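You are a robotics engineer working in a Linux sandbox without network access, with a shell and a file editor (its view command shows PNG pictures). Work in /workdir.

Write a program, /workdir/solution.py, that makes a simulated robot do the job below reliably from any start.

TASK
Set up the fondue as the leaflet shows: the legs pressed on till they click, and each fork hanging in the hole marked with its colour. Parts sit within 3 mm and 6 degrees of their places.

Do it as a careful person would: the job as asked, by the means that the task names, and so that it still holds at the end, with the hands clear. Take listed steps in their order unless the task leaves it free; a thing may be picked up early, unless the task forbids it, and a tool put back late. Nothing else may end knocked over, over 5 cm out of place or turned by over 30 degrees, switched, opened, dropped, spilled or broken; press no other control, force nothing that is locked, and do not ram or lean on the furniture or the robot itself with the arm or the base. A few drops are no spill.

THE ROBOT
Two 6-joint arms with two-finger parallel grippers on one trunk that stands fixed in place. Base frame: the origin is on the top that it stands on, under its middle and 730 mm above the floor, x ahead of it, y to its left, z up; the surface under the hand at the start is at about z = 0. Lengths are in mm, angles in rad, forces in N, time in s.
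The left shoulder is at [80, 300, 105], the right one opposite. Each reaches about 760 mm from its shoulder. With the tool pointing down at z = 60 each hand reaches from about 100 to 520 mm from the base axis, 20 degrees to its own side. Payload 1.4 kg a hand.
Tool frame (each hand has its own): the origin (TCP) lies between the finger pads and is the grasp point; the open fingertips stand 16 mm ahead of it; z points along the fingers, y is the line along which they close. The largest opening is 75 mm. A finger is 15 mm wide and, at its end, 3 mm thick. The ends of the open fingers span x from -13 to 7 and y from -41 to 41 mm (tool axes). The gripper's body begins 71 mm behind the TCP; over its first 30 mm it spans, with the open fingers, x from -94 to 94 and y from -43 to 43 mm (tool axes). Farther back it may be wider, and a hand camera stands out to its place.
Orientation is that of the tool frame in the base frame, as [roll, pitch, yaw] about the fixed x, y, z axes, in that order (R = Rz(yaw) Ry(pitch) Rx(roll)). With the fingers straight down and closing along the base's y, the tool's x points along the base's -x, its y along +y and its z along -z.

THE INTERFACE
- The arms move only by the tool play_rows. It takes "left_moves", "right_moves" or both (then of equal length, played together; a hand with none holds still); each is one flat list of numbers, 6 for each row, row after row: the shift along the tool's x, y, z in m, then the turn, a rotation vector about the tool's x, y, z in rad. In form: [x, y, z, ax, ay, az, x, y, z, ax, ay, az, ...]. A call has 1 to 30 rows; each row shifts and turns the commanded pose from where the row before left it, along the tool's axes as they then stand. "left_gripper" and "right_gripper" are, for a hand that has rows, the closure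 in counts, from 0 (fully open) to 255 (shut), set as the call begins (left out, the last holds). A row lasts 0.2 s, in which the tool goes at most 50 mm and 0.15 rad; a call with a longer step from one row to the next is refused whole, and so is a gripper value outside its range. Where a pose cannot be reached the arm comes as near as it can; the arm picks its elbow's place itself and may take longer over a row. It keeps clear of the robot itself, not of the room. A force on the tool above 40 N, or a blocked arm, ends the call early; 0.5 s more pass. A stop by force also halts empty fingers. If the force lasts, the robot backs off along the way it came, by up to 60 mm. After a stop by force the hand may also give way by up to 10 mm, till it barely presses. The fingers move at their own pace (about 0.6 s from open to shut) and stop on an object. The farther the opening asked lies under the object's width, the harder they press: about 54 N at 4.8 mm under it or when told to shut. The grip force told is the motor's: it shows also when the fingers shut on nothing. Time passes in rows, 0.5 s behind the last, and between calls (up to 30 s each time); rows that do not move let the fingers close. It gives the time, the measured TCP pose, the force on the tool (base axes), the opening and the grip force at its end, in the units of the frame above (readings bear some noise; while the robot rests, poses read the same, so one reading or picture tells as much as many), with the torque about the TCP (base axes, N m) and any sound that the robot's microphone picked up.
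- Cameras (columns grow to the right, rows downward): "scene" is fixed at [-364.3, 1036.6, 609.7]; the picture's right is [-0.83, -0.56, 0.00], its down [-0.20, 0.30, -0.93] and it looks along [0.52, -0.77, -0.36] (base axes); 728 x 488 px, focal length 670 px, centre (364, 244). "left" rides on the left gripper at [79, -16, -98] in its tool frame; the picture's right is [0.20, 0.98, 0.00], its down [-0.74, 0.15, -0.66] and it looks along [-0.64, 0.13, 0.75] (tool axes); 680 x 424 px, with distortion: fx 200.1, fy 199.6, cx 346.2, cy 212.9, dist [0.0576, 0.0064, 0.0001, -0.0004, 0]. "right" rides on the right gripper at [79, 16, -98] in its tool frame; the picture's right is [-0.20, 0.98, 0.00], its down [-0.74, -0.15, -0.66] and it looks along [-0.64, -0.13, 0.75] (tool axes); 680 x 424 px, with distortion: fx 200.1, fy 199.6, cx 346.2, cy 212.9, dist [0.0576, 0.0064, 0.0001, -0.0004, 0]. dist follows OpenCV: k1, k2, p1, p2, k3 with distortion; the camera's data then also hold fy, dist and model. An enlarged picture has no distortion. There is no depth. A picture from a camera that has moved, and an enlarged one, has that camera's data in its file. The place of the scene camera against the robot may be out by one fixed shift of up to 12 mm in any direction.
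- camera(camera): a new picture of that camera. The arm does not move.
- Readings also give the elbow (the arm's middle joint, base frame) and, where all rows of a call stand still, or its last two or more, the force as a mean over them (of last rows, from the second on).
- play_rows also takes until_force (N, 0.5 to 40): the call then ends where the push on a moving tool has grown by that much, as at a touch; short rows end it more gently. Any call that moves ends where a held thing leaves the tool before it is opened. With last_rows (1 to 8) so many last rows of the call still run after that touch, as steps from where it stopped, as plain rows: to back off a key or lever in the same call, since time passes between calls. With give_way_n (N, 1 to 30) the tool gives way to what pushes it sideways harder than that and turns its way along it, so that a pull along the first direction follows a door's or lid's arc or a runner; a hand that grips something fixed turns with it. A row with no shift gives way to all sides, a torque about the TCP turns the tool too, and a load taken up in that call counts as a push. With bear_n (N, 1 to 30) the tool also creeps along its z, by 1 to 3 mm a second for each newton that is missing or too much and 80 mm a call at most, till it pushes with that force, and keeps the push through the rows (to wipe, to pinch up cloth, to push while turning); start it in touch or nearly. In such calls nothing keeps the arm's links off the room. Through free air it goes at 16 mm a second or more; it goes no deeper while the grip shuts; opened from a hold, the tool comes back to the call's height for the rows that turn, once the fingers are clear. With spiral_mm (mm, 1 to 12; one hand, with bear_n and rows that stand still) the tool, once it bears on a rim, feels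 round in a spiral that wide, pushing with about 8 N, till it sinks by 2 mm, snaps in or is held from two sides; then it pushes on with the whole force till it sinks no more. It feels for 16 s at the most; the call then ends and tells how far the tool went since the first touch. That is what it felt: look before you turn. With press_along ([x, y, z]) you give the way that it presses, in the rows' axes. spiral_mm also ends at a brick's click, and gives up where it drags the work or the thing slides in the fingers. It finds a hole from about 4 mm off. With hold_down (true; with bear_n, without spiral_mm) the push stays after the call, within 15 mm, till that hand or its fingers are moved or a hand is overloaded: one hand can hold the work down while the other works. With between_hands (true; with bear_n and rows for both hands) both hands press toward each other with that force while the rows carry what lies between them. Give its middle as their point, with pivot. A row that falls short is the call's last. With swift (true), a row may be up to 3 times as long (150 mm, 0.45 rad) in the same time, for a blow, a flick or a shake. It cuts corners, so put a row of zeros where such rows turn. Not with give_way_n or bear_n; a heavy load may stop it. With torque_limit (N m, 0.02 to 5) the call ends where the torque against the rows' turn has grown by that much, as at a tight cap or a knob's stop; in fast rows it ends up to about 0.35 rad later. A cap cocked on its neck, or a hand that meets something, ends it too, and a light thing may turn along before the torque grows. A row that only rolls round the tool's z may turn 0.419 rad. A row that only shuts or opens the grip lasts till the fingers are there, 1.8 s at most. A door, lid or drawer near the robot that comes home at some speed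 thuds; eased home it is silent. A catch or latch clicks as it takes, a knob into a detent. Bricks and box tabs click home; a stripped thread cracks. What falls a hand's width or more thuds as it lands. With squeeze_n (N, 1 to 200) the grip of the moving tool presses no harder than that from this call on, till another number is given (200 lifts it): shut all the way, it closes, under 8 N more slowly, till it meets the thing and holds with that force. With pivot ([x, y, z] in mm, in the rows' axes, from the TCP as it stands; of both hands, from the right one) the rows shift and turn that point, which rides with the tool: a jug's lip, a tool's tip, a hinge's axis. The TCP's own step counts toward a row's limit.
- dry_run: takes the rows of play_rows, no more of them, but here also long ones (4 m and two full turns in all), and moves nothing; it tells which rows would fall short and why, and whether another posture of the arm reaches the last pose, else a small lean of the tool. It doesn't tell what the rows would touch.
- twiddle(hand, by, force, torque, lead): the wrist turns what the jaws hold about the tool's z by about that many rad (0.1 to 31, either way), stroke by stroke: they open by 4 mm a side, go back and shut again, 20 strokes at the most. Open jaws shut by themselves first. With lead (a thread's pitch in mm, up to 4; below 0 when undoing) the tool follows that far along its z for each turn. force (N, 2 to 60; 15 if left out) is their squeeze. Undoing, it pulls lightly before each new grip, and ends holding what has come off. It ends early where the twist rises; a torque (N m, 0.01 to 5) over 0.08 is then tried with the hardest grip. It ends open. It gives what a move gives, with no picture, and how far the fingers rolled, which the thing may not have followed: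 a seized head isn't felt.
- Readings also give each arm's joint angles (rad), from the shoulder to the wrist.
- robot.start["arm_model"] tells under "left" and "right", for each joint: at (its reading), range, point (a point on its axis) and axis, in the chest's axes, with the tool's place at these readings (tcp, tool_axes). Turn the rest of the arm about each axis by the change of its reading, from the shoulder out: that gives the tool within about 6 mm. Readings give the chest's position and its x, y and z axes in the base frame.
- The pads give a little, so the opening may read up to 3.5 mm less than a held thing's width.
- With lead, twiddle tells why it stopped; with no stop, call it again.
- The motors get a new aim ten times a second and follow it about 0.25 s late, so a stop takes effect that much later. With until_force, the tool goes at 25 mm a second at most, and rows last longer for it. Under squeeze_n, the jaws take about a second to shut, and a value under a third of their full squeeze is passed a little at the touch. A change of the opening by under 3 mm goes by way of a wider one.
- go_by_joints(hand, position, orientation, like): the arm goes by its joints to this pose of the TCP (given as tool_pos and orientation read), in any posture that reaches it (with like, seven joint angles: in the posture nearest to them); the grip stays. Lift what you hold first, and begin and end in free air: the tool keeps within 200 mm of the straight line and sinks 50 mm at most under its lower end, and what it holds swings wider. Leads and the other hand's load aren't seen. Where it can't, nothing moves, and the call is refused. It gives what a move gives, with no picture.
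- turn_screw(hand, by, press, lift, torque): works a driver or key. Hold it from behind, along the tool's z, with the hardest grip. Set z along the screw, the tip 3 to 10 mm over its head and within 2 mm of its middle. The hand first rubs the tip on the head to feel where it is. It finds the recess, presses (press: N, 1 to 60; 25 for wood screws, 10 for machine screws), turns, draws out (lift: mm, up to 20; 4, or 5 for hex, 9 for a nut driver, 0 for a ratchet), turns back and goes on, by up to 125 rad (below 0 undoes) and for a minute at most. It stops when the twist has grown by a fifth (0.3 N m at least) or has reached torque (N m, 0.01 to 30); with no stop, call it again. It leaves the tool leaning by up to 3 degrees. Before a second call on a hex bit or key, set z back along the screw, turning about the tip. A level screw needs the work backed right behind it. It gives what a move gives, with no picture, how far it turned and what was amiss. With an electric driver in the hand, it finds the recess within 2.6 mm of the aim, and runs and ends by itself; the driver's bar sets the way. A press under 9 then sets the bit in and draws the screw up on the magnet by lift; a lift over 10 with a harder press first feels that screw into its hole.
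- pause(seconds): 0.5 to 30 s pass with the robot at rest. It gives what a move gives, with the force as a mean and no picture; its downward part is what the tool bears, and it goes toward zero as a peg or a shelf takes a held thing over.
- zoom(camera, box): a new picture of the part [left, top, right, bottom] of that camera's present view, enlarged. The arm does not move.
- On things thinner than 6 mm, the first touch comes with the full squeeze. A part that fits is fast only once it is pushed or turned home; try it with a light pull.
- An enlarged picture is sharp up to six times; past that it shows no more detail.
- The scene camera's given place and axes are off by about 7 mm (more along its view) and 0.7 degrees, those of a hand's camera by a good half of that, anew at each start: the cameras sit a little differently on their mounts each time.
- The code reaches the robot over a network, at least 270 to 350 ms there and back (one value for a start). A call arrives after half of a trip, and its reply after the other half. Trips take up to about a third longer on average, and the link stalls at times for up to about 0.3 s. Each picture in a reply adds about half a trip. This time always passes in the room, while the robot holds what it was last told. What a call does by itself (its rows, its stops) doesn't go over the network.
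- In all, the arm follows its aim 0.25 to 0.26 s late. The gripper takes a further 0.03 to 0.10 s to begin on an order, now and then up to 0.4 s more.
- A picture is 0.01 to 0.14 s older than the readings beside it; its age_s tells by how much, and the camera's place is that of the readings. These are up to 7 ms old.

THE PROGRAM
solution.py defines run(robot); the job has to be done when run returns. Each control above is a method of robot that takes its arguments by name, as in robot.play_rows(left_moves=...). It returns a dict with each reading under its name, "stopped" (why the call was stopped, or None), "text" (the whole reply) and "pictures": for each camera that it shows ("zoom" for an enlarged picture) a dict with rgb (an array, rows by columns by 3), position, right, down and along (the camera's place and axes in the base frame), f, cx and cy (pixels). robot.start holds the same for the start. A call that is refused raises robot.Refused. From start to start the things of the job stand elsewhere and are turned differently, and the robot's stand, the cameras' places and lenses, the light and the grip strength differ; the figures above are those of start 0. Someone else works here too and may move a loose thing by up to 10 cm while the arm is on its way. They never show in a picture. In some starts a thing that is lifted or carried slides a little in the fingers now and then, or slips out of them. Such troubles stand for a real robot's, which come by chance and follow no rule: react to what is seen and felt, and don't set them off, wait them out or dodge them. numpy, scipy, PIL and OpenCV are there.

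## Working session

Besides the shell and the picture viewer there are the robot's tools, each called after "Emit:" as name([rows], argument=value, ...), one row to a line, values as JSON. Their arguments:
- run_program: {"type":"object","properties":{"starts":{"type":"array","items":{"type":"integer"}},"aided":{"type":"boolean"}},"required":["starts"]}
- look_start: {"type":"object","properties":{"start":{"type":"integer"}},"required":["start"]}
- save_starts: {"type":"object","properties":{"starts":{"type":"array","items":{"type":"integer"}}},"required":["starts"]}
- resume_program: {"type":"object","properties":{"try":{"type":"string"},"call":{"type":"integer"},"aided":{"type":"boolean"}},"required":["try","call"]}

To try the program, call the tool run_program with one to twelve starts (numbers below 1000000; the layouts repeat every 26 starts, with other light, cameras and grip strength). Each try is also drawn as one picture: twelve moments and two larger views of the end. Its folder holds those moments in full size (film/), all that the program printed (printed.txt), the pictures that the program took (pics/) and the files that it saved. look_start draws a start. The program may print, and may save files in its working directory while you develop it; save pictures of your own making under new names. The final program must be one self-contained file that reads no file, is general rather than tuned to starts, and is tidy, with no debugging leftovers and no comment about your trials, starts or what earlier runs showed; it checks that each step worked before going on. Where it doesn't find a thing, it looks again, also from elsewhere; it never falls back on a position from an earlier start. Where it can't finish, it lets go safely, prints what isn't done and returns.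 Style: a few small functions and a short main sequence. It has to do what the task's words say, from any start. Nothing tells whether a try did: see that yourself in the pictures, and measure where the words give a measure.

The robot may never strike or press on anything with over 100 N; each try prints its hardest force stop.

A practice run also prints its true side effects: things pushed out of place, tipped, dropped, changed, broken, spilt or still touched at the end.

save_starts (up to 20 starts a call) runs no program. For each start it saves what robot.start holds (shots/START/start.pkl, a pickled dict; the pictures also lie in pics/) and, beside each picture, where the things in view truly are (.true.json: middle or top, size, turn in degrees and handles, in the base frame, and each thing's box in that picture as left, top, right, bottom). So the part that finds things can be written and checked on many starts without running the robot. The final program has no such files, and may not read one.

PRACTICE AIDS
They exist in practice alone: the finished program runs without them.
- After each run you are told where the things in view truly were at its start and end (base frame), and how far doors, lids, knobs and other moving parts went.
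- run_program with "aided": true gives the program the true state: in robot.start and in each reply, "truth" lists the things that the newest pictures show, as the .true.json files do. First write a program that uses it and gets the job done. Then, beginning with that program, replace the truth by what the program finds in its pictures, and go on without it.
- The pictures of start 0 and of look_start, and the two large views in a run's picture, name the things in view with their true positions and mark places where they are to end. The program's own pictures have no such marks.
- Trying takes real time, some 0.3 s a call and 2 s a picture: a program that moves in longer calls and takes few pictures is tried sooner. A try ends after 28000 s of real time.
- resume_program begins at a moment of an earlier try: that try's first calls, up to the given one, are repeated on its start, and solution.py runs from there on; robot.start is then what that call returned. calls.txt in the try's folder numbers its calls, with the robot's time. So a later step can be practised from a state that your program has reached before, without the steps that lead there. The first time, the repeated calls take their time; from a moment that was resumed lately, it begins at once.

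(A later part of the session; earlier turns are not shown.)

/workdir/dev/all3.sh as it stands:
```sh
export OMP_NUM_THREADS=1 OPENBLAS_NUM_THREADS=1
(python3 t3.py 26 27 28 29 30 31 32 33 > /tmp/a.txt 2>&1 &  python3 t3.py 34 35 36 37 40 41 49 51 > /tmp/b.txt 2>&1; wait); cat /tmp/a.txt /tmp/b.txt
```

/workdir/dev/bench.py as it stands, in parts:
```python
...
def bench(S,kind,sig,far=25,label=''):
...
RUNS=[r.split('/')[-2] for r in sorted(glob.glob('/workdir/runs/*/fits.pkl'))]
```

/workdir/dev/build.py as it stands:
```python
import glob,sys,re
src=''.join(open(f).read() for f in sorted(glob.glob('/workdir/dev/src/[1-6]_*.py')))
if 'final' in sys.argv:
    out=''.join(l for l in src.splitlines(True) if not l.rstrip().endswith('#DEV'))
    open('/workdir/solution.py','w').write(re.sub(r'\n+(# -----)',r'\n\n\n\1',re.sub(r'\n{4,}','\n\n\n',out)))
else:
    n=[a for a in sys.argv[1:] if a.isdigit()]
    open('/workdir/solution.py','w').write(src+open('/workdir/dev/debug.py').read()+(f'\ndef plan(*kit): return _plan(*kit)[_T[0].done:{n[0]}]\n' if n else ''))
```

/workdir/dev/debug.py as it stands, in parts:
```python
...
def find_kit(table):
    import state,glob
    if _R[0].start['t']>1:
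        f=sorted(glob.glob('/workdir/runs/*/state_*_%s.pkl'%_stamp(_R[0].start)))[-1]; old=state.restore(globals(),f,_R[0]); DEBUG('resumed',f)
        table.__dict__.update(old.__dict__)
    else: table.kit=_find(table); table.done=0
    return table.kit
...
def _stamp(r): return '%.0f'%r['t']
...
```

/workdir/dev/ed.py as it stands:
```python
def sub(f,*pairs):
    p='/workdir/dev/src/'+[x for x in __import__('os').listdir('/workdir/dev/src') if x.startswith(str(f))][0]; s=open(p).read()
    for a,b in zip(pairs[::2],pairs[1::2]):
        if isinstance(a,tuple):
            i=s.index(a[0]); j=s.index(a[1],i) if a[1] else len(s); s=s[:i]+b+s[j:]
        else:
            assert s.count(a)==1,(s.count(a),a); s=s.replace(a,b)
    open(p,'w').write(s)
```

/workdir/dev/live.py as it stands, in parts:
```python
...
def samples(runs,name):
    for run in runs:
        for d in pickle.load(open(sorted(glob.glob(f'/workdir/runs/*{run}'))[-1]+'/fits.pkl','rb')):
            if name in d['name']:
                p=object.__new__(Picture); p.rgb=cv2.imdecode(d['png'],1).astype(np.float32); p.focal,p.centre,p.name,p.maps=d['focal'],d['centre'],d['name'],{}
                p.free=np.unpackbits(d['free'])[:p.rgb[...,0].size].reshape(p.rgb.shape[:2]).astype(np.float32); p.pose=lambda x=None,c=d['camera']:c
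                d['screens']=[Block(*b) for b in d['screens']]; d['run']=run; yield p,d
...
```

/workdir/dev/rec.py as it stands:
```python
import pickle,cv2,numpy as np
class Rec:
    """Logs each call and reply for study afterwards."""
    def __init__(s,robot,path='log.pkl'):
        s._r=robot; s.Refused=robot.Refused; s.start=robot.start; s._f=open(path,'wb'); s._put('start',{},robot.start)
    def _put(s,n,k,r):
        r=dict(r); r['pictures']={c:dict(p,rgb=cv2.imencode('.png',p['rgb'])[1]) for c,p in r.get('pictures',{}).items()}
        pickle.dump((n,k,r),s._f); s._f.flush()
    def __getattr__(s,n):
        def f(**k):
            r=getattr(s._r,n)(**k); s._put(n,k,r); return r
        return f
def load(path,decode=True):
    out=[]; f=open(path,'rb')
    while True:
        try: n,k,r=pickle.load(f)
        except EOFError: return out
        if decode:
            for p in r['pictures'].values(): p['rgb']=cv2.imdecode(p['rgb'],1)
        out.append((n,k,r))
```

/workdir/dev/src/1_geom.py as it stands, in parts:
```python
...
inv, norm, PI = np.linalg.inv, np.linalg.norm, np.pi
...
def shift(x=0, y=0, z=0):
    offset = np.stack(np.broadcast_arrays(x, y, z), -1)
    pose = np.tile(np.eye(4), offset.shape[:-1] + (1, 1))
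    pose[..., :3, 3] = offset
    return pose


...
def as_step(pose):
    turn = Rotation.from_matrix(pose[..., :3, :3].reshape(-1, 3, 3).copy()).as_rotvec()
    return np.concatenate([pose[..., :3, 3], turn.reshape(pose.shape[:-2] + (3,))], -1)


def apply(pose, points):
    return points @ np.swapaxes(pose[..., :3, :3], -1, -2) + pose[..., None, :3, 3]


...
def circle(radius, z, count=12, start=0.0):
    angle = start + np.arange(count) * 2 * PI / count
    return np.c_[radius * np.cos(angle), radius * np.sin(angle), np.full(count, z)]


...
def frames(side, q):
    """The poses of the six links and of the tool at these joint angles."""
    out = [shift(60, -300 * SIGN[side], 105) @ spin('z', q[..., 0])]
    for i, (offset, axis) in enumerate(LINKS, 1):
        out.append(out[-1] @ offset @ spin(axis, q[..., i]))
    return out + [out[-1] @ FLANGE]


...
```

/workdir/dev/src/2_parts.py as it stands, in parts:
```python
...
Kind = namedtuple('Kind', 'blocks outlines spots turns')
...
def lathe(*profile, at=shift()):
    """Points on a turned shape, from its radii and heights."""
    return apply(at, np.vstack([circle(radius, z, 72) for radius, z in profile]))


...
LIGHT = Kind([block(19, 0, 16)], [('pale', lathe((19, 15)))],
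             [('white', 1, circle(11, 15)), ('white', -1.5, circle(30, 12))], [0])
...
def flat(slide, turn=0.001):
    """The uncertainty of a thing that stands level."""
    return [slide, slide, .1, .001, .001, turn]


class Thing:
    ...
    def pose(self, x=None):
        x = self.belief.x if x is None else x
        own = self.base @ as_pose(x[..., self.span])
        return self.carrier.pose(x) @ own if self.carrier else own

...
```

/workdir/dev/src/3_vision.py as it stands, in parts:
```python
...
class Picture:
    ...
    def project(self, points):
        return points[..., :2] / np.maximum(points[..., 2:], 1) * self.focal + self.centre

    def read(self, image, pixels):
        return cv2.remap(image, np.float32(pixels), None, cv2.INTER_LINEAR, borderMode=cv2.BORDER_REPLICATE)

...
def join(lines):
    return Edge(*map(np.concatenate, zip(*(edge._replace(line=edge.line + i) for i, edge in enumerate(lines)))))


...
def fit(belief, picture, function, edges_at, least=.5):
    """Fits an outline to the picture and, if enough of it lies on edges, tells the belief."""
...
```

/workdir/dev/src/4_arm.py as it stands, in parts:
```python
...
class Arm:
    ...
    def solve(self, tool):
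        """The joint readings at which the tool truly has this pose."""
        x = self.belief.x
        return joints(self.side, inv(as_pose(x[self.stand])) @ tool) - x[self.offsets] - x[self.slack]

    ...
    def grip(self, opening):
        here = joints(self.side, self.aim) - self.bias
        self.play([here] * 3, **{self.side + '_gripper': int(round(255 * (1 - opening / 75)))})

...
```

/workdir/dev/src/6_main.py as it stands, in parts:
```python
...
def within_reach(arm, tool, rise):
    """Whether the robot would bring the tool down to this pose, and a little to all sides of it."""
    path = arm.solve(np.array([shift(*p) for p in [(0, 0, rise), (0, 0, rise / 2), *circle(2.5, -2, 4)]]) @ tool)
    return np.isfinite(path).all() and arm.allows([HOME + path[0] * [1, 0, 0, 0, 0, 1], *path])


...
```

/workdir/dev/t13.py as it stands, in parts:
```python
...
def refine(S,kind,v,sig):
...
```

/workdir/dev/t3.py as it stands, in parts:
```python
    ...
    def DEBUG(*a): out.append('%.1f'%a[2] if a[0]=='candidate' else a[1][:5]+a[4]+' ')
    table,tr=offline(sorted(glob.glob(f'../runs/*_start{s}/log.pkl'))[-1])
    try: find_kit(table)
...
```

View /workdir/dev/v.png

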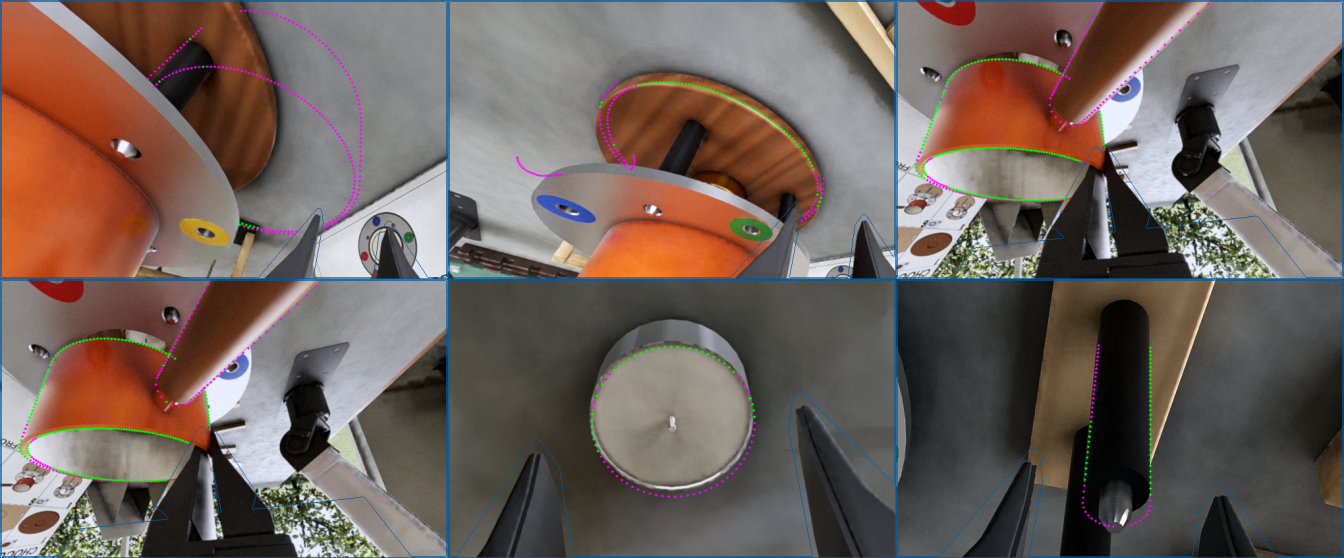

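```bash
cd /workdir/dev; python3 - <<'E'
from bench import *
S=[(p,d) for p,d in samples(['022_start39','022_start48','022_start33'],'light')]
ims=[]
for p,d in [S[i] for i in (2,3,6,9,12,16,20,-1)]:
    c=p.project(apply(d['view'],np.array([[0,0,12.]])))[0]; k=6*d['view'][2,3]/p.focal; M=np.array([[k,0,165-k*c[0]],[0,k,165-k*c[1]]])
    im=cv2.warpAffine(p.rgb.clip(0,255).astype(np.uint8)[...,::-1].copy(),M,(330,330),flags=cv2.INTER_CUBIC)
    for u in p.project(apply(d['view'],circle(19,15,36))): cv2.circle(im,tuple(int(v) for v in (k*(u-c)+165).round()),1,(0,255,0),-1)
    ims.append(im)
cv2.imwrite('v.png',np.vstack([np.hstack(ims[:4]),np.hstack(ims[4:])]))
E
```

```text
(no output)
```

View /workdir/dev/v.png

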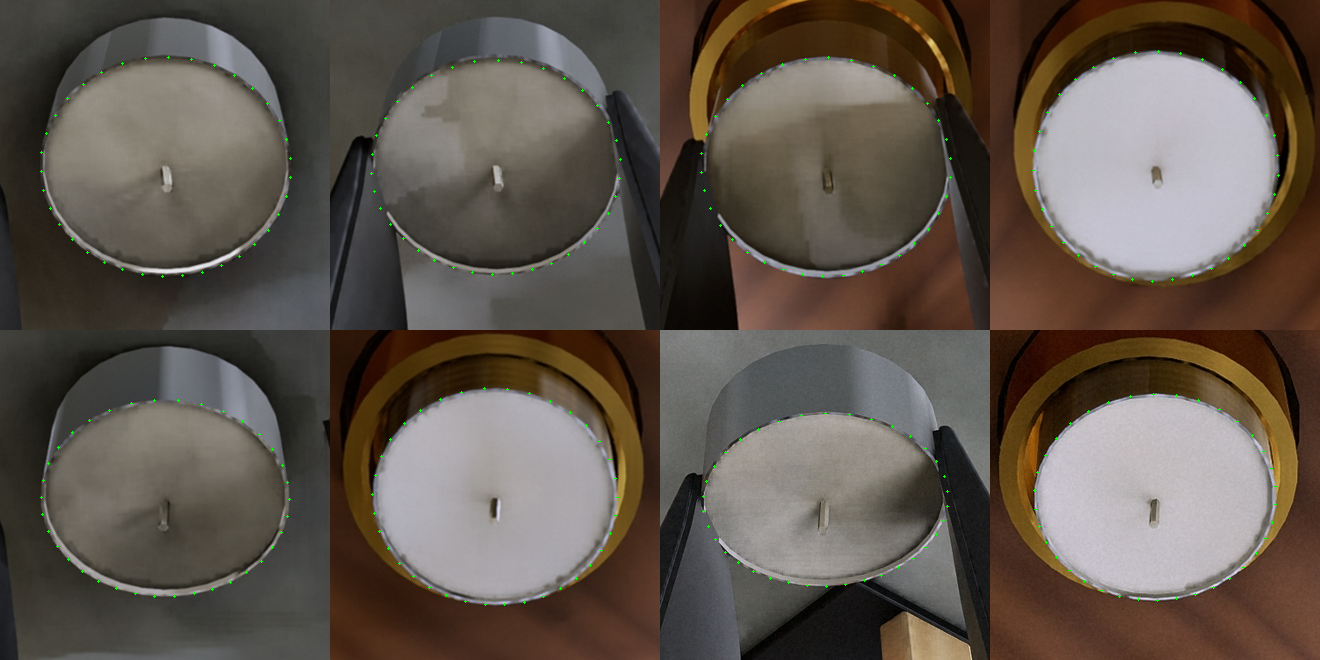

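```bash
cd /workdir/dev; export OMP_NUM_THREADS=1 OPENBLAS_NUM_THREADS=1; python3 - <<'E'
from bench import *
exec(open('t13.py').read().split("R=['018")[0])
S=list(samples(RUNS,'light'))
T=[s for s in S if s[1]['held']][::4]
refine(T,lambda v,d:Kind([],[('any',lathe((v[0],v[1]),(v[2],15))),('any',lathe((v[3],15)))],[],[]),[19,0,19,19],lambda d:[1,1,.7,.015,.015,.01])
for o in ([('pale', lathe((19, 15)))],[('pale', lathe((18.8, 15))),('any',lathe((19,0),(19,15)))],[('any', lathe((18.8, 15))),('any',lathe((19,0),(19,15)))]):
    bench(S[::2],LIGHT._replace(outlines=o),np.array(flat(3,.001)))
E
```

```text
[19.14, -0.49, 18.94, 18.94] 0.42 0.08
[19.18, -0.51, 18.94, 18.94] 0.70 0.39
[19.19, -0.53, 18.93, 18.94] 0.72 0.35
[19.19, -0.56, 18.94, 18.94] 0.78 0.47
[19.2, -0.57, 18.95, 18.94] 0.79 0.49
[19.21, -0.58, 18.95, 18.95] 0.79 0.47
held 0 nan
held 1 [-0.1  0.1  0.   0.1 -0.2 -0. ]
 50 support [0.0, 0.71, 0.9, 0.96] false [0.0, 0.05, 0.08] dev75 [0.21, 0.14, 0.34, 0.15, 0.14, 0.08] dev95 [0.6, 0.39, 0.62, 0.24, 0.54, 0.17]
 50 support [0.0, 0.66, 0.82, 0.89] false [0.02, 0.06, 0.98] dev75 [0.37, 0.2, 0.48, 0.11, 0.2, 0.07] dev95 [0.91, 0.47, 0.86, 0.22, 0.66, 0.18]
 50 support [0.0, 0.76, 0.87, 0.94] false [0.02, 0.06, 0.98] dev75 [0.32, 0.2, 0.46, 0.12, 0.16, 0.07] dev95 [0.57, 0.47, 0.8, 0.22, 0.52, 0.23]
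numpy/_core/fromnumeric.py:3860: RuntimeWarning: Mean of empty slice.
  return _methods._mean(a, axis=axis, dtype=dtype,
numpy/_core/_methods.py:144: RuntimeWarning: invalid value encountered in scalar divide
  ret = ret.dtype.type(ret / rcount)
```

```bash
cd /workdir/dev; python3 - <<'E'
from ed import sub
sub(2,"[('pale', lathe((19, 15)))],","[('any', lathe((18.8, 15))), ('any', lathe((19.1, -.3), (19, 15)))],")
sub(3,"def fit(belief, picture, function, edges_at, least=.5):","def fit(belief, picture, function, edges_at):",
"support > least and","support > min(.5, .3 + 15 / len(found)) and",
" 'pale': (.1, .1, .1),\n         'dim': (-.1, -.1, -.1), 'yellow': (.3, .7, -1), 'green': (-.7, 1, -.3), 'blue': (-.7, -.3, 1),\n         'red': (.7, -1, .3)}                                # weights of red, green and blue",
" 'dim': (-.1, -.1, -.1),    # weights of R, G, B\n         'yellow': (.3, .7, -1), 'green': (-.7, 1, -.3), 'blue': (-.7, -.3, 1), 'red': (.7, -1, .3)}")
E
grep -h "light BAD" ../runs/0[12][82]_*/debug.txt | cut -c1-100; sed -i "s#f'../runs/\*_start{s}/log.pkl'#f'../runs/0[12][0128]_start{s}/log.pkl'#" t3.py; sed -i 's/26 27 28 29 30 31 32 33/26 27 28 29 30 31 32 33 39 44/; s/40 41 49 51/40 41 49 51 48 50/' all3.sh; time bash all3.sh | cut -c1-330
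```

```text
   fit 15 c87 tea light BAD n78 s0.00 u0 [0. 0. 0. 0. 0. 0. 0.] 7.1px/mm
26 16s 2.0board+++++++ 4.3ring++++++++ 2.6yello+++++ 2.4green++++++ 3.5blue ++++++ 2.5red f++++++ 6.5board++++++++ 2.3peg b++++ 1.2pot+++++ 4.2cup++++++ 1.8tea l++++ 1.0leafl+  scale 1.005 ['peg board e0 y-90']
27 15s 2.4board+++++++ 3.6ring+++++++ 2.9yello++++++ 4.2green++++++ 3.5blue ++++++ 3.8red f++++++ 6.6board+++++++ 1.7peg b++++ 2.0pot++++++ 3.5cup++++++ 3.0tea l+++++ 1.7leafl+  scale 1.001 ['peg board e1 y-90', 'leaflet e15 y3']
28 15s 1.9board+++++++ 4.9ring++++++++ 3.2yello+++++ 3.2green++++++ 3.3blue +++++ 2.8red f+++++ 5.8board+++++++ 1.7peg b++++ 1.4pot++++++ 3.5cup++++++ 2.9tea l++++ 0.9leafl+  scale 0.996 ['peg board e1 y-90']
29 21s 1.8board+++++++ 3.5ring+++++++++ 4.0yello++++++ 3.3green++++++ 4.9blue ++++++ 3.9red f++++++ 3.4board+++++++ 1.8peg b+++ 1.8pot+++++++ 3.2cup++++++ 2.6tea l++++ 1.2leafl+  scale 0.996 ['peg board e0 y-90']
30 13s 1.0board+++++++ 4.0ring++++++++ 3.1yello++++++ 3.5green++++++ 4.5blue ++++++ 3.9red f++++++ 3.5board+++++++ 1.2peg b++ 1.4pot++++-+ 3.4cup++++++ 4.3tea l+++++++ 1.1leafl+  scale 1.001 ['peg board e1 y-89', 'leaflet e14 y4']
31 13s 4.4board++++++++ 5.1ring++++++++ 3.1yello++++ 2.2green++++ 3.5blue +++++++ 2.9red f+++++ 5.0board+++++++ 2.2peg b+++ 1.2pot++-++ 4.0cup++++++- 1.5tea l++++ 1.3leafl+  scale 0.998 ['peg board e0 y-90', 'pot e4 y-2']
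32 13s 0.8board+++++++ 4.8ring++++++++ 3.2yello+++++ 3.8green++++++ 4.7blue ++++++ 4.2red f++++++ 2.1board+++++++ 1.5peg b++++ 2.5pot+++++++ 3.1cup+++++ 1.8tea l+-+-+ 1.0leafl+  scale 0.998 ['peg board e0 y-89', 'leaflet e15 y5']
33 13s 1.3board+++++++ 3.5ring++++++++ 4.3yello++++++ 2.9green++++++ 3.4blue +++++ 3.4red f++++++ 4.5board+++++++ 2.3peg b++++ 0.9pot+++++++ 2.0cup+++-+ 3.6tea l++++++ 1.7leafl+  scale 1.000 ['peg board e0 y-90', 'leaflet e13 y1']
39 12s 0.9board+++++++ 7.7ring++++++++ 2.1yello+++++ 2.1green+++ 3.3blue ++++ 2.5red f++++ 6.1board+++++++ 2.3peg b++++ 1.3pot+++++ 3.3cup+++++ 2.1tea l+++ 1.4leafl+  scale 1.001 ['peg board e0 y-90']
44 12s 1.3board++++++- 4.9ring++++++++ 2.0yello++++ 2.1green-- 1.9green+++ 2.4blue +++++ 1.8red f+++++ 6.9board+++++++ 1.3peg b+++ 1.3pot+++++ 3.7cup++++++ 3.1tea l+++++ 1.7leafl+  scale 0.999 ['peg board e0 y-90']
34 16s 2.0board+++++++ 4.5ring+++++++ 3.6yello+++++ 4.0green++++++ 4.4blue ++++++ 4.0red f+++++ 4.4board+++++++ 1.9peg b+++ 1.5pot++++++++ 1.9cup+++++ 3.9tea l++++++ 1.4leafl+  scale 0.997 ['peg board e0 y-89']
35 15s 2.4board+++++++ 4.2ring++++++++ 3.2yello++++++ 2.7green+++++ 4.2blue ++++++ 2.5red f+++++ 5.0board+++++++ 1.8peg b++++ 1.1pot+++++ 3.7cup++++++- 4.3tea l+++++++ 1.1leafl+  scale 1.003 ['peg board e1 y-90']
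36 12s 1.1board+++++++ 2.8ring++++++ 3.1yello++++++ 3.9green++++++ 4.9blue ++++++ 4.1red f++++++ 3.0board+++++++ 1.5peg b++ 2.7pot+++++++ 4.2cup++++++ 2.5tea l+++++ 0.8leafl+  scale 0.999 ['peg board e0 y-90', 'leaflet e8 y4']
37 17s 1.3board+++++++ 4.3ring+++++++ 2.2yello++++++ 3.7green++++++ 4.2blue ++++++ 4.8red f++++++ 3.8board+++++++ 1.4peg b+++ 1.8pot+++++++ 3.8cup++++++ 1.8tea l++++ 1.4leafl+  scale 1.003 ['peg board e1 y-89']
40 13s 1.3board+++ 4.5ring++++++++ 0.6yello-- 0.6yello+ 1.6green++ 1.5blue +- 1.1blue -+ 0.7blue + 1.3red f- 0.8red f+ 1.6board++++ 4.3peg b+++++++ 1.0pot++ 0.7cup TROUBLE scale 1.010 ['peg board e0 y-91', 'pot e4 y-0']
41 13s 1.9board+++++++ 5.1ring++++++++ 3.3yello+++++ 2.8green+++++ 3.0blue +++++ 2.8red f+++++ 5.4board+++++++ 1.8peg b+++++ 1.6pot++++++ 1.5cup+++ 3.9tea l++++++ 0.8leafl+  scale 1.001 ['peg board e1 y-90']
49 11s 0.9board+++++++ 8.6ring++++++++ 1.9yello++ 1.7green+++ 2.2blue +++ 1.7red f++ 6.1board+++++++ 2.6peg b+++++++ 0.8pot+++ 2.0cup+++ 1.4tea l++ 1.5leafl+  scale 1.003 ['peg board e0 y-90']
51 13s 1.3board+++++++ 3.9ring++++++++ 1.8yello+++++ 2.5green+++++ 2.3blue ++++ 2.1red f++++ 5.5board+++++++ 1.6peg b+++++ 1.1pot+++-++ 0.9cup++ 3.8tea l++++++ 1.1leafl+  scale 0.998 ['peg board e1 y-90']
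48 13s 1.9board++++++++ 5.3ring++++++++ 3.1yello++++ 2.2green++++ 2.7blue +++ 2.0red f+++ 5.5board++++++++ 1.5peg b+++ 1.4pot++++++ 3.1cup+++++ 2.0tea l+++ 1.6leafl+  scale 1.004 ['peg board e0 y-89']
50 12s 3.8board+++++++ 2.6ring++++++++ 3.5yello++++++ 4.1green++++++ 5.1blue ++++++ 4.3red f++++++ 4.3board+++++++ 2.4peg b+++ 1.5pot++++++ 3.6cup+++++++ 3.3tea l+++++ 1.3leafl+  scale 0.997 ['peg board e1 y-89', 'leaflet e11 y3']
real	2m23.872s
user	4m31.211s
sys	0m4.412s
```

```bash
cd /workdir/dev; python3 - <<'E'
from ed import sub
sub(4,"    def moves(self, rows):",'''    def reaches(self, tool):
        """Whether the robot would take up this pose, by whatever way."""
        q = self.solve(tool) + self.bias
        if not np.isfinite(q).all():
            return False
        reply = self.robot.dry_run(**self.moves(as_step(inv(self.aim) @ frames(self.side, q)[-1]) / ROW))
        short = reply.get(self.side + ' hand would fall short')
        return not short or 'another posture of the arm reaches' in short

    def moves(self, rows):''',
"@ tool) / [1e3, 1e3, 1e3, 1, 1, 1], 4))","@ tool) / ROW, 4))","rows[-1] * [1e3, 1e3, 1e3, 1, 1, 1])","rows[-1] * ROW)",
"HOME = np","ROW = np.array([1e3, 1e3, 1e3, 1, 1, 1])                     # the units of a row\nHOME = np")
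sub(6,("def within_reach","def choose_grip"),"",
"        if within_reach(arm, job.thing.pose() @ grip.holds[best], job.lift):",
"        tool = job.thing.pose() @ grip.holds[best]\n        if all(arm.reaches(shift(*p) @ tool) for p in [*circle(2.5, -2, 4), (0, 0, job.lift)]):")
E
python3 build.py 2; grep "#### job" ../runs/022_start32/debug.txt
```

```text
#### job 0 call 43 t 91.0
#### job 1 call 77 t 151.2
```

Emit:
resume_program(try="022_start32", call=77, aided=true)

```text
start 32: the program ran to its end; ended at 198 s after 86 calls; force stops 0; side effects: none; picture: runs/023_start32/film.png
truly, at the start (base frame, mm): fondue board middle [227.0, 114.0, 14.0], turned -92.0 degrees; burner cup middle [417.0, 45.0, 10.0], turned 104.0 degrees; tea light middle [31.0, -177.0, 8.0], turned -160.0 degrees; pot ring middle [257.0, 348.0, 18.0], turned -91.0 degrees; fondue pot middle [386.0, -206.0, 35.0], turned -21.0 degrees; fondue fork middle [319.0, -54.0, 89.0], turned -88.0 degrees; fondue fork middle [231.0, -57.0, 89.0], turned -88.0 degrees; fondue fork middle [363.0, -52.0, 89.0], turned -88.0 degrees; fondue fork middle [275.0, -55.0, 89.0], turned -88.0 degrees; fondue leg middle [247.0, 521.0, 53.0], turned -89.0 degrees; fondue leg middle [293.0, 522.0, 53.0], turned -89.0 degrees; fondue leg middle [339.0, 523.0, 53.0], turned -89.0 degrees; fondue leg middle [385.0, 524.0, 53.0], turned -89.0 degrees; ring rest middle [257.0, 348.0, 7.0], turned -91.0 degrees; sample sign middle [390.0, -495.0, 20.0], turned -90.0 degrees; leaflet middle [601.0, 162.0, 133.0], turned -91.0 degrees
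truly, at the end (base frame, mm): fondue board middle [227.0, 114.0, 14.0], turned -92.0 degrees; burner cup middle [227.0, 114.0, 21.0], turned 82.0 degrees; tea light middle [31.0, -177.0, 8.0], turned -160.0 degrees; pot ring middle [257.0, 348.0, 18.0], turned -91.0 degrees; fondue pot middle [386.0, -206.0, 35.0], turned -21.0 degrees; fondue fork middle [319.0, -54.0, 89.0], turned -88.0 degrees; fondue fork middle [231.0, -57.0, 89.0], turned -88.0 degrees; fondue fork middle [275.0, -55.0, 89.0], turned -88.0 degrees; fondue leg middle [247.0, 521.0, 53.0], turned -89.0 degrees; fondue leg middle [293.0, 522.0, 53.0], turned -89.0 degrees; fondue leg middle [339.0, 523.0, 53.0], turned -89.0 degrees; fondue leg middle [385.0, 524.0, 53.0], turned -89.0 degrees; fork holder middle [297.0, -55.0, 43.0], turned 2.0 degrees; medium trivet bar middle [170.0, -440.0, 9.0], turned 0.0 degrees; ring rest middle [257.0, 348.0, 7.0], turned -91.0 degrees; long trivet bar middle [170.0, -485.0, 9.0], turned 0.0 degrees
tea light: there is no clear way
tea light: there is no clear way
tea light: there is no clear way
tea light: there is no clear way
real 62s cpu 14s
```

```bash
cd /workdir/runs; ls -d 023*; cut -c1-120 023*/debug.txt | head -50 | tr '\n' ';'
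```

```text
023_start32
resumed /workdir/runs/022_start51/state_74_151.pkl;#### job 1 call 1 t 152.5;== tea light; grip right (5, 0) cost 4.73;  route 0 ends [54.4 10.5] lack 0.6;  route 1 ends [54.4 10.5] lack 0.0;  route 2 ends [54.4 10.5] lack 0.0;  route 3 ends [54.4 10.5] lack 0.0;  route 4 ends [54.4 10.5] lack 0.0;  route 5 ends [54.4 10.5] lack 0.0;  route 6 ends [54.4 10.5] lack 0.0;  route 7 ends [54.4 10.5] lack 0.0;  route 8 ends [54.4 10.5] lack 0.0;  route 9 ends [54.4 10.5] lack 0.0;  route 10 ends [54.4 10.5] lack 0.0;  route 11 ends [54.4 10.5] lack 0.0;  route 12 ends [54.4 10.5] lack 0.0;  route 13 ends [54.4 10.5] lack 0.1;  route 14 ends [54.4 10.5] lack 0.0;  route 15 ends [54.4 10.5] lack 1.3;TROUBLE there is no clear way;== tea light; grip right (5, 0) cost 4.73;  route 0 ends [54.4 10.5] lack 0.6;  route 1 ends [54.4 10.5] lack 0.0;  route 2 ends [54.4 10.5] lack 0.0;  route 3 ends [54.4 10.5] lack 0.0;  route 4 ends [54.4 10.5] lack 0.0;  route 5 ends [54.4 10.5] lack 0.0;  route 6 ends [54.4 10.5] lack 0.7;  route 7 ends [54.4 10.5] lack 0.0;  route 8 ends [54.4 10.5] lack 0.8;  route 9 ends [54.4 10.5] lack 0.0;  route 10 ends [54.4 10.5] lack 0.0;  route 11 ends [54.4 10.5] lack 0.0;  route 12 ends [54.4 10.5] lack 0.1;  route 13 ends [54.4 10.5] lack 0.0;  route 14 ends [54.4 10.5] lack 2.9;  route 15 ends [54.4 10.5] lack 0.0;TROUBLE there is no clear way;== tea light; grip right (5, 0) cost 4.73;  route 0 ends [54.4 10.5] lack 0.6;  route 1 ends [54.4 10.5] lack 0.0;  route 2 ends [54.4 10.5] lack 0.1;  route 3 ends [54.4 10.5] lack 0.0;  route 4 ends [54.4 10.5] lack 0.0;  route 5 ends [54.4 10.5] lack 0.0;  route 6 ends [54.4 10.5] lack 1.0;  route 7 ends [54.4 10.5] lack 0.2;
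```

```bash
cd /workdir/dev; python3 - <<'E'
s=open('debug.py').read()
s=s.replace("""sorted(glob.glob('/workdir/runs/*/state_*_%s.pkl'%_stamp(_R[0].start)))[-1]""","""glob.glob('/workdir/runs/%s/state_%s_*.pkl'%tuple(_FROM.split(':')))[0]""")
open('debug.py','w').write(s)
s=open('build.py').read()
s=s.replace("open('/workdir/dev/debug.py').read()+","open('/workdir/dev/debug.py').read()+''.join(f'\\n_FROM={a!r}\\n' for a in sys.argv if ':' in a)+")
open('build.py','w').write(s)
E
python3 build.py 2 022_start32:77
```

```text
(no output)
```

Emit:
resume_program(try="022_start32", call=77, aided=true)

```text
start 32: the program ran to its end; ended at 179 s after 22 calls; force stops 0; side effects: none; picture: runs/024_start32/film.png
truly, at the start (base frame, mm): fondue board middle [227.0, 114.0, 14.0], turned -92.0 degrees; burner cup middle [417.0, 45.0, 10.0], turned 104.0 degrees; tea light middle [31.0, -177.0, 8.0], turned -160.0 degrees; pot ring middle [257.0, 348.0, 18.0], turned -91.0 degrees; fondue pot middle [386.0, -206.0, 35.0], turned -21.0 degrees; fondue fork middle [319.0, -54.0, 89.0], turned -88.0 degrees; fondue fork middle [231.0, -57.0, 89.0], turned -88.0 degrees; fondue fork middle [363.0, -52.0, 89.0], turned -88.0 degrees; fondue fork middle [275.0, -55.0, 89.0], turned -88.0 degrees; fondue leg middle [247.0, 521.0, 53.0], turned -89.0 degrees; fondue leg middle [293.0, 522.0, 53.0], turned -89.0 degrees; fondue leg middle [339.0, 523.0, 53.0], turned -89.0 degrees; fondue leg middle [385.0, 524.0, 53.0], turned -89.0 degrees; ring rest middle [257.0, 348.0, 7.0], turned -91.0 degrees; sample sign middle [390.0, -495.0, 20.0], turned -90.0 degrees; leaflet middle [601.0, 162.0, 133.0], turned -91.0 degrees
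truly, at the end (base frame, mm): fondue board middle [227.0, 114.0, 14.0], turned -92.0 degrees; burner cup middle [227.0, 114.0, 21.0], turned 82.0 degrees; tea light middle [31.0, -177.0, 8.0], turned -160.0 degrees; pot ring middle [257.0, 348.0, 18.0], turned -91.0 degrees; fondue pot middle [386.0, -206.0, 35.0], turned -21.0 degrees; fondue fork middle [319.0, -54.0, 89.0], turned -88.0 degrees; fondue fork middle [231.0, -57.0, 89.0], turned -88.0 degrees; fondue fork middle [363.0, -52.0, 89.0], turned -88.0 degrees; fondue fork middle [275.0, -55.0, 89.0], turned -88.0 degrees; fondue leg middle [247.0, 521.0, 53.0], turned -89.0 degrees; fondue leg middle [293.0, 522.0, 53.0], turned -89.0 degrees; fondue leg middle [339.0, 523.0, 53.0], turned -89.0 degrees; fondue leg middle [385.0, 524.0, 53.0], turned -89.0 degrees; ring rest middle [257.0, 348.0, 7.0], turned -91.0 degrees; light bulb middle [245.0, 605.0, 43.0], turned -90.0 degrees; peg board middle [316.0, 522.0, 10.0], turned 1.0 degrees
y in np.r_[np.eye(3), -np.eye(3)]]))
  File "solution.py", line 623, in picture
    lens = self.robot.start['pictures'][self.side]
           ~~~~~~~~~~~~~~~~~~~~~~~~~~~~^^^^^^^^^^^
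KeyError: 'right'

real 18s cpu 3s
```

```bash
cd /workdir/runs; cut -c1-90 024*/debug.txt | head -40 | tr '\n' ';'
```

```text
resumed /workdir/runs/022_start32/state_77_151.pkl;#### job 1 call 1 t 152.5;== tea light; grip left (8, 38) cost 6.01; grip right (4, 19) cost 6.37;  route 0 ends [34.9 64.4] lack 0.0; grip right (4, 12) cost 6.61; grip left (8, 39) cost 7.07; grip right (3, 18) cost 7.16;  route 7 ends [68.1  8.3] lack 9.6;  route 8 ends [68.1  8.3] lack 3.4;Traceback (most recent call last):;  File "solution.py", line 1099, in run;    try: _run(_R[0]);         ~~~~^^^^^^^;  File "solution.py", line 1054, in run;    if not install(table, job):;           ~~~~~~~^^^^^^^^^^^^;  File "solution.py", line 1089, in install;    r=_install(table,job); table.done+=1; return r;  File "solution.py", line 1017, in install;    arm = thing.carrier if thing.carrier in table.arms else pick_up(table, job);                                                            ~~~~~~~^^^^^^^^^^^^;  File "solution.py", line 904, in pick_up;    if not table.look(arm, thing):;           ~~~~~~~~~~^^^^^^^^^^^^;  File "solution.py", line 733, in look;    picture = arm.picture(np.vstack([points + way * doubt for way in np.r_[np.eye(3), -np.;  File "solution.py", line 623, in picture;    lens = self.robot.start['pictures'][self.side];           ~~~~~~~~~~~~~~~~~~~~~~~~~~~~^^^^^^^^^^^;KeyError: 'right';;
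```

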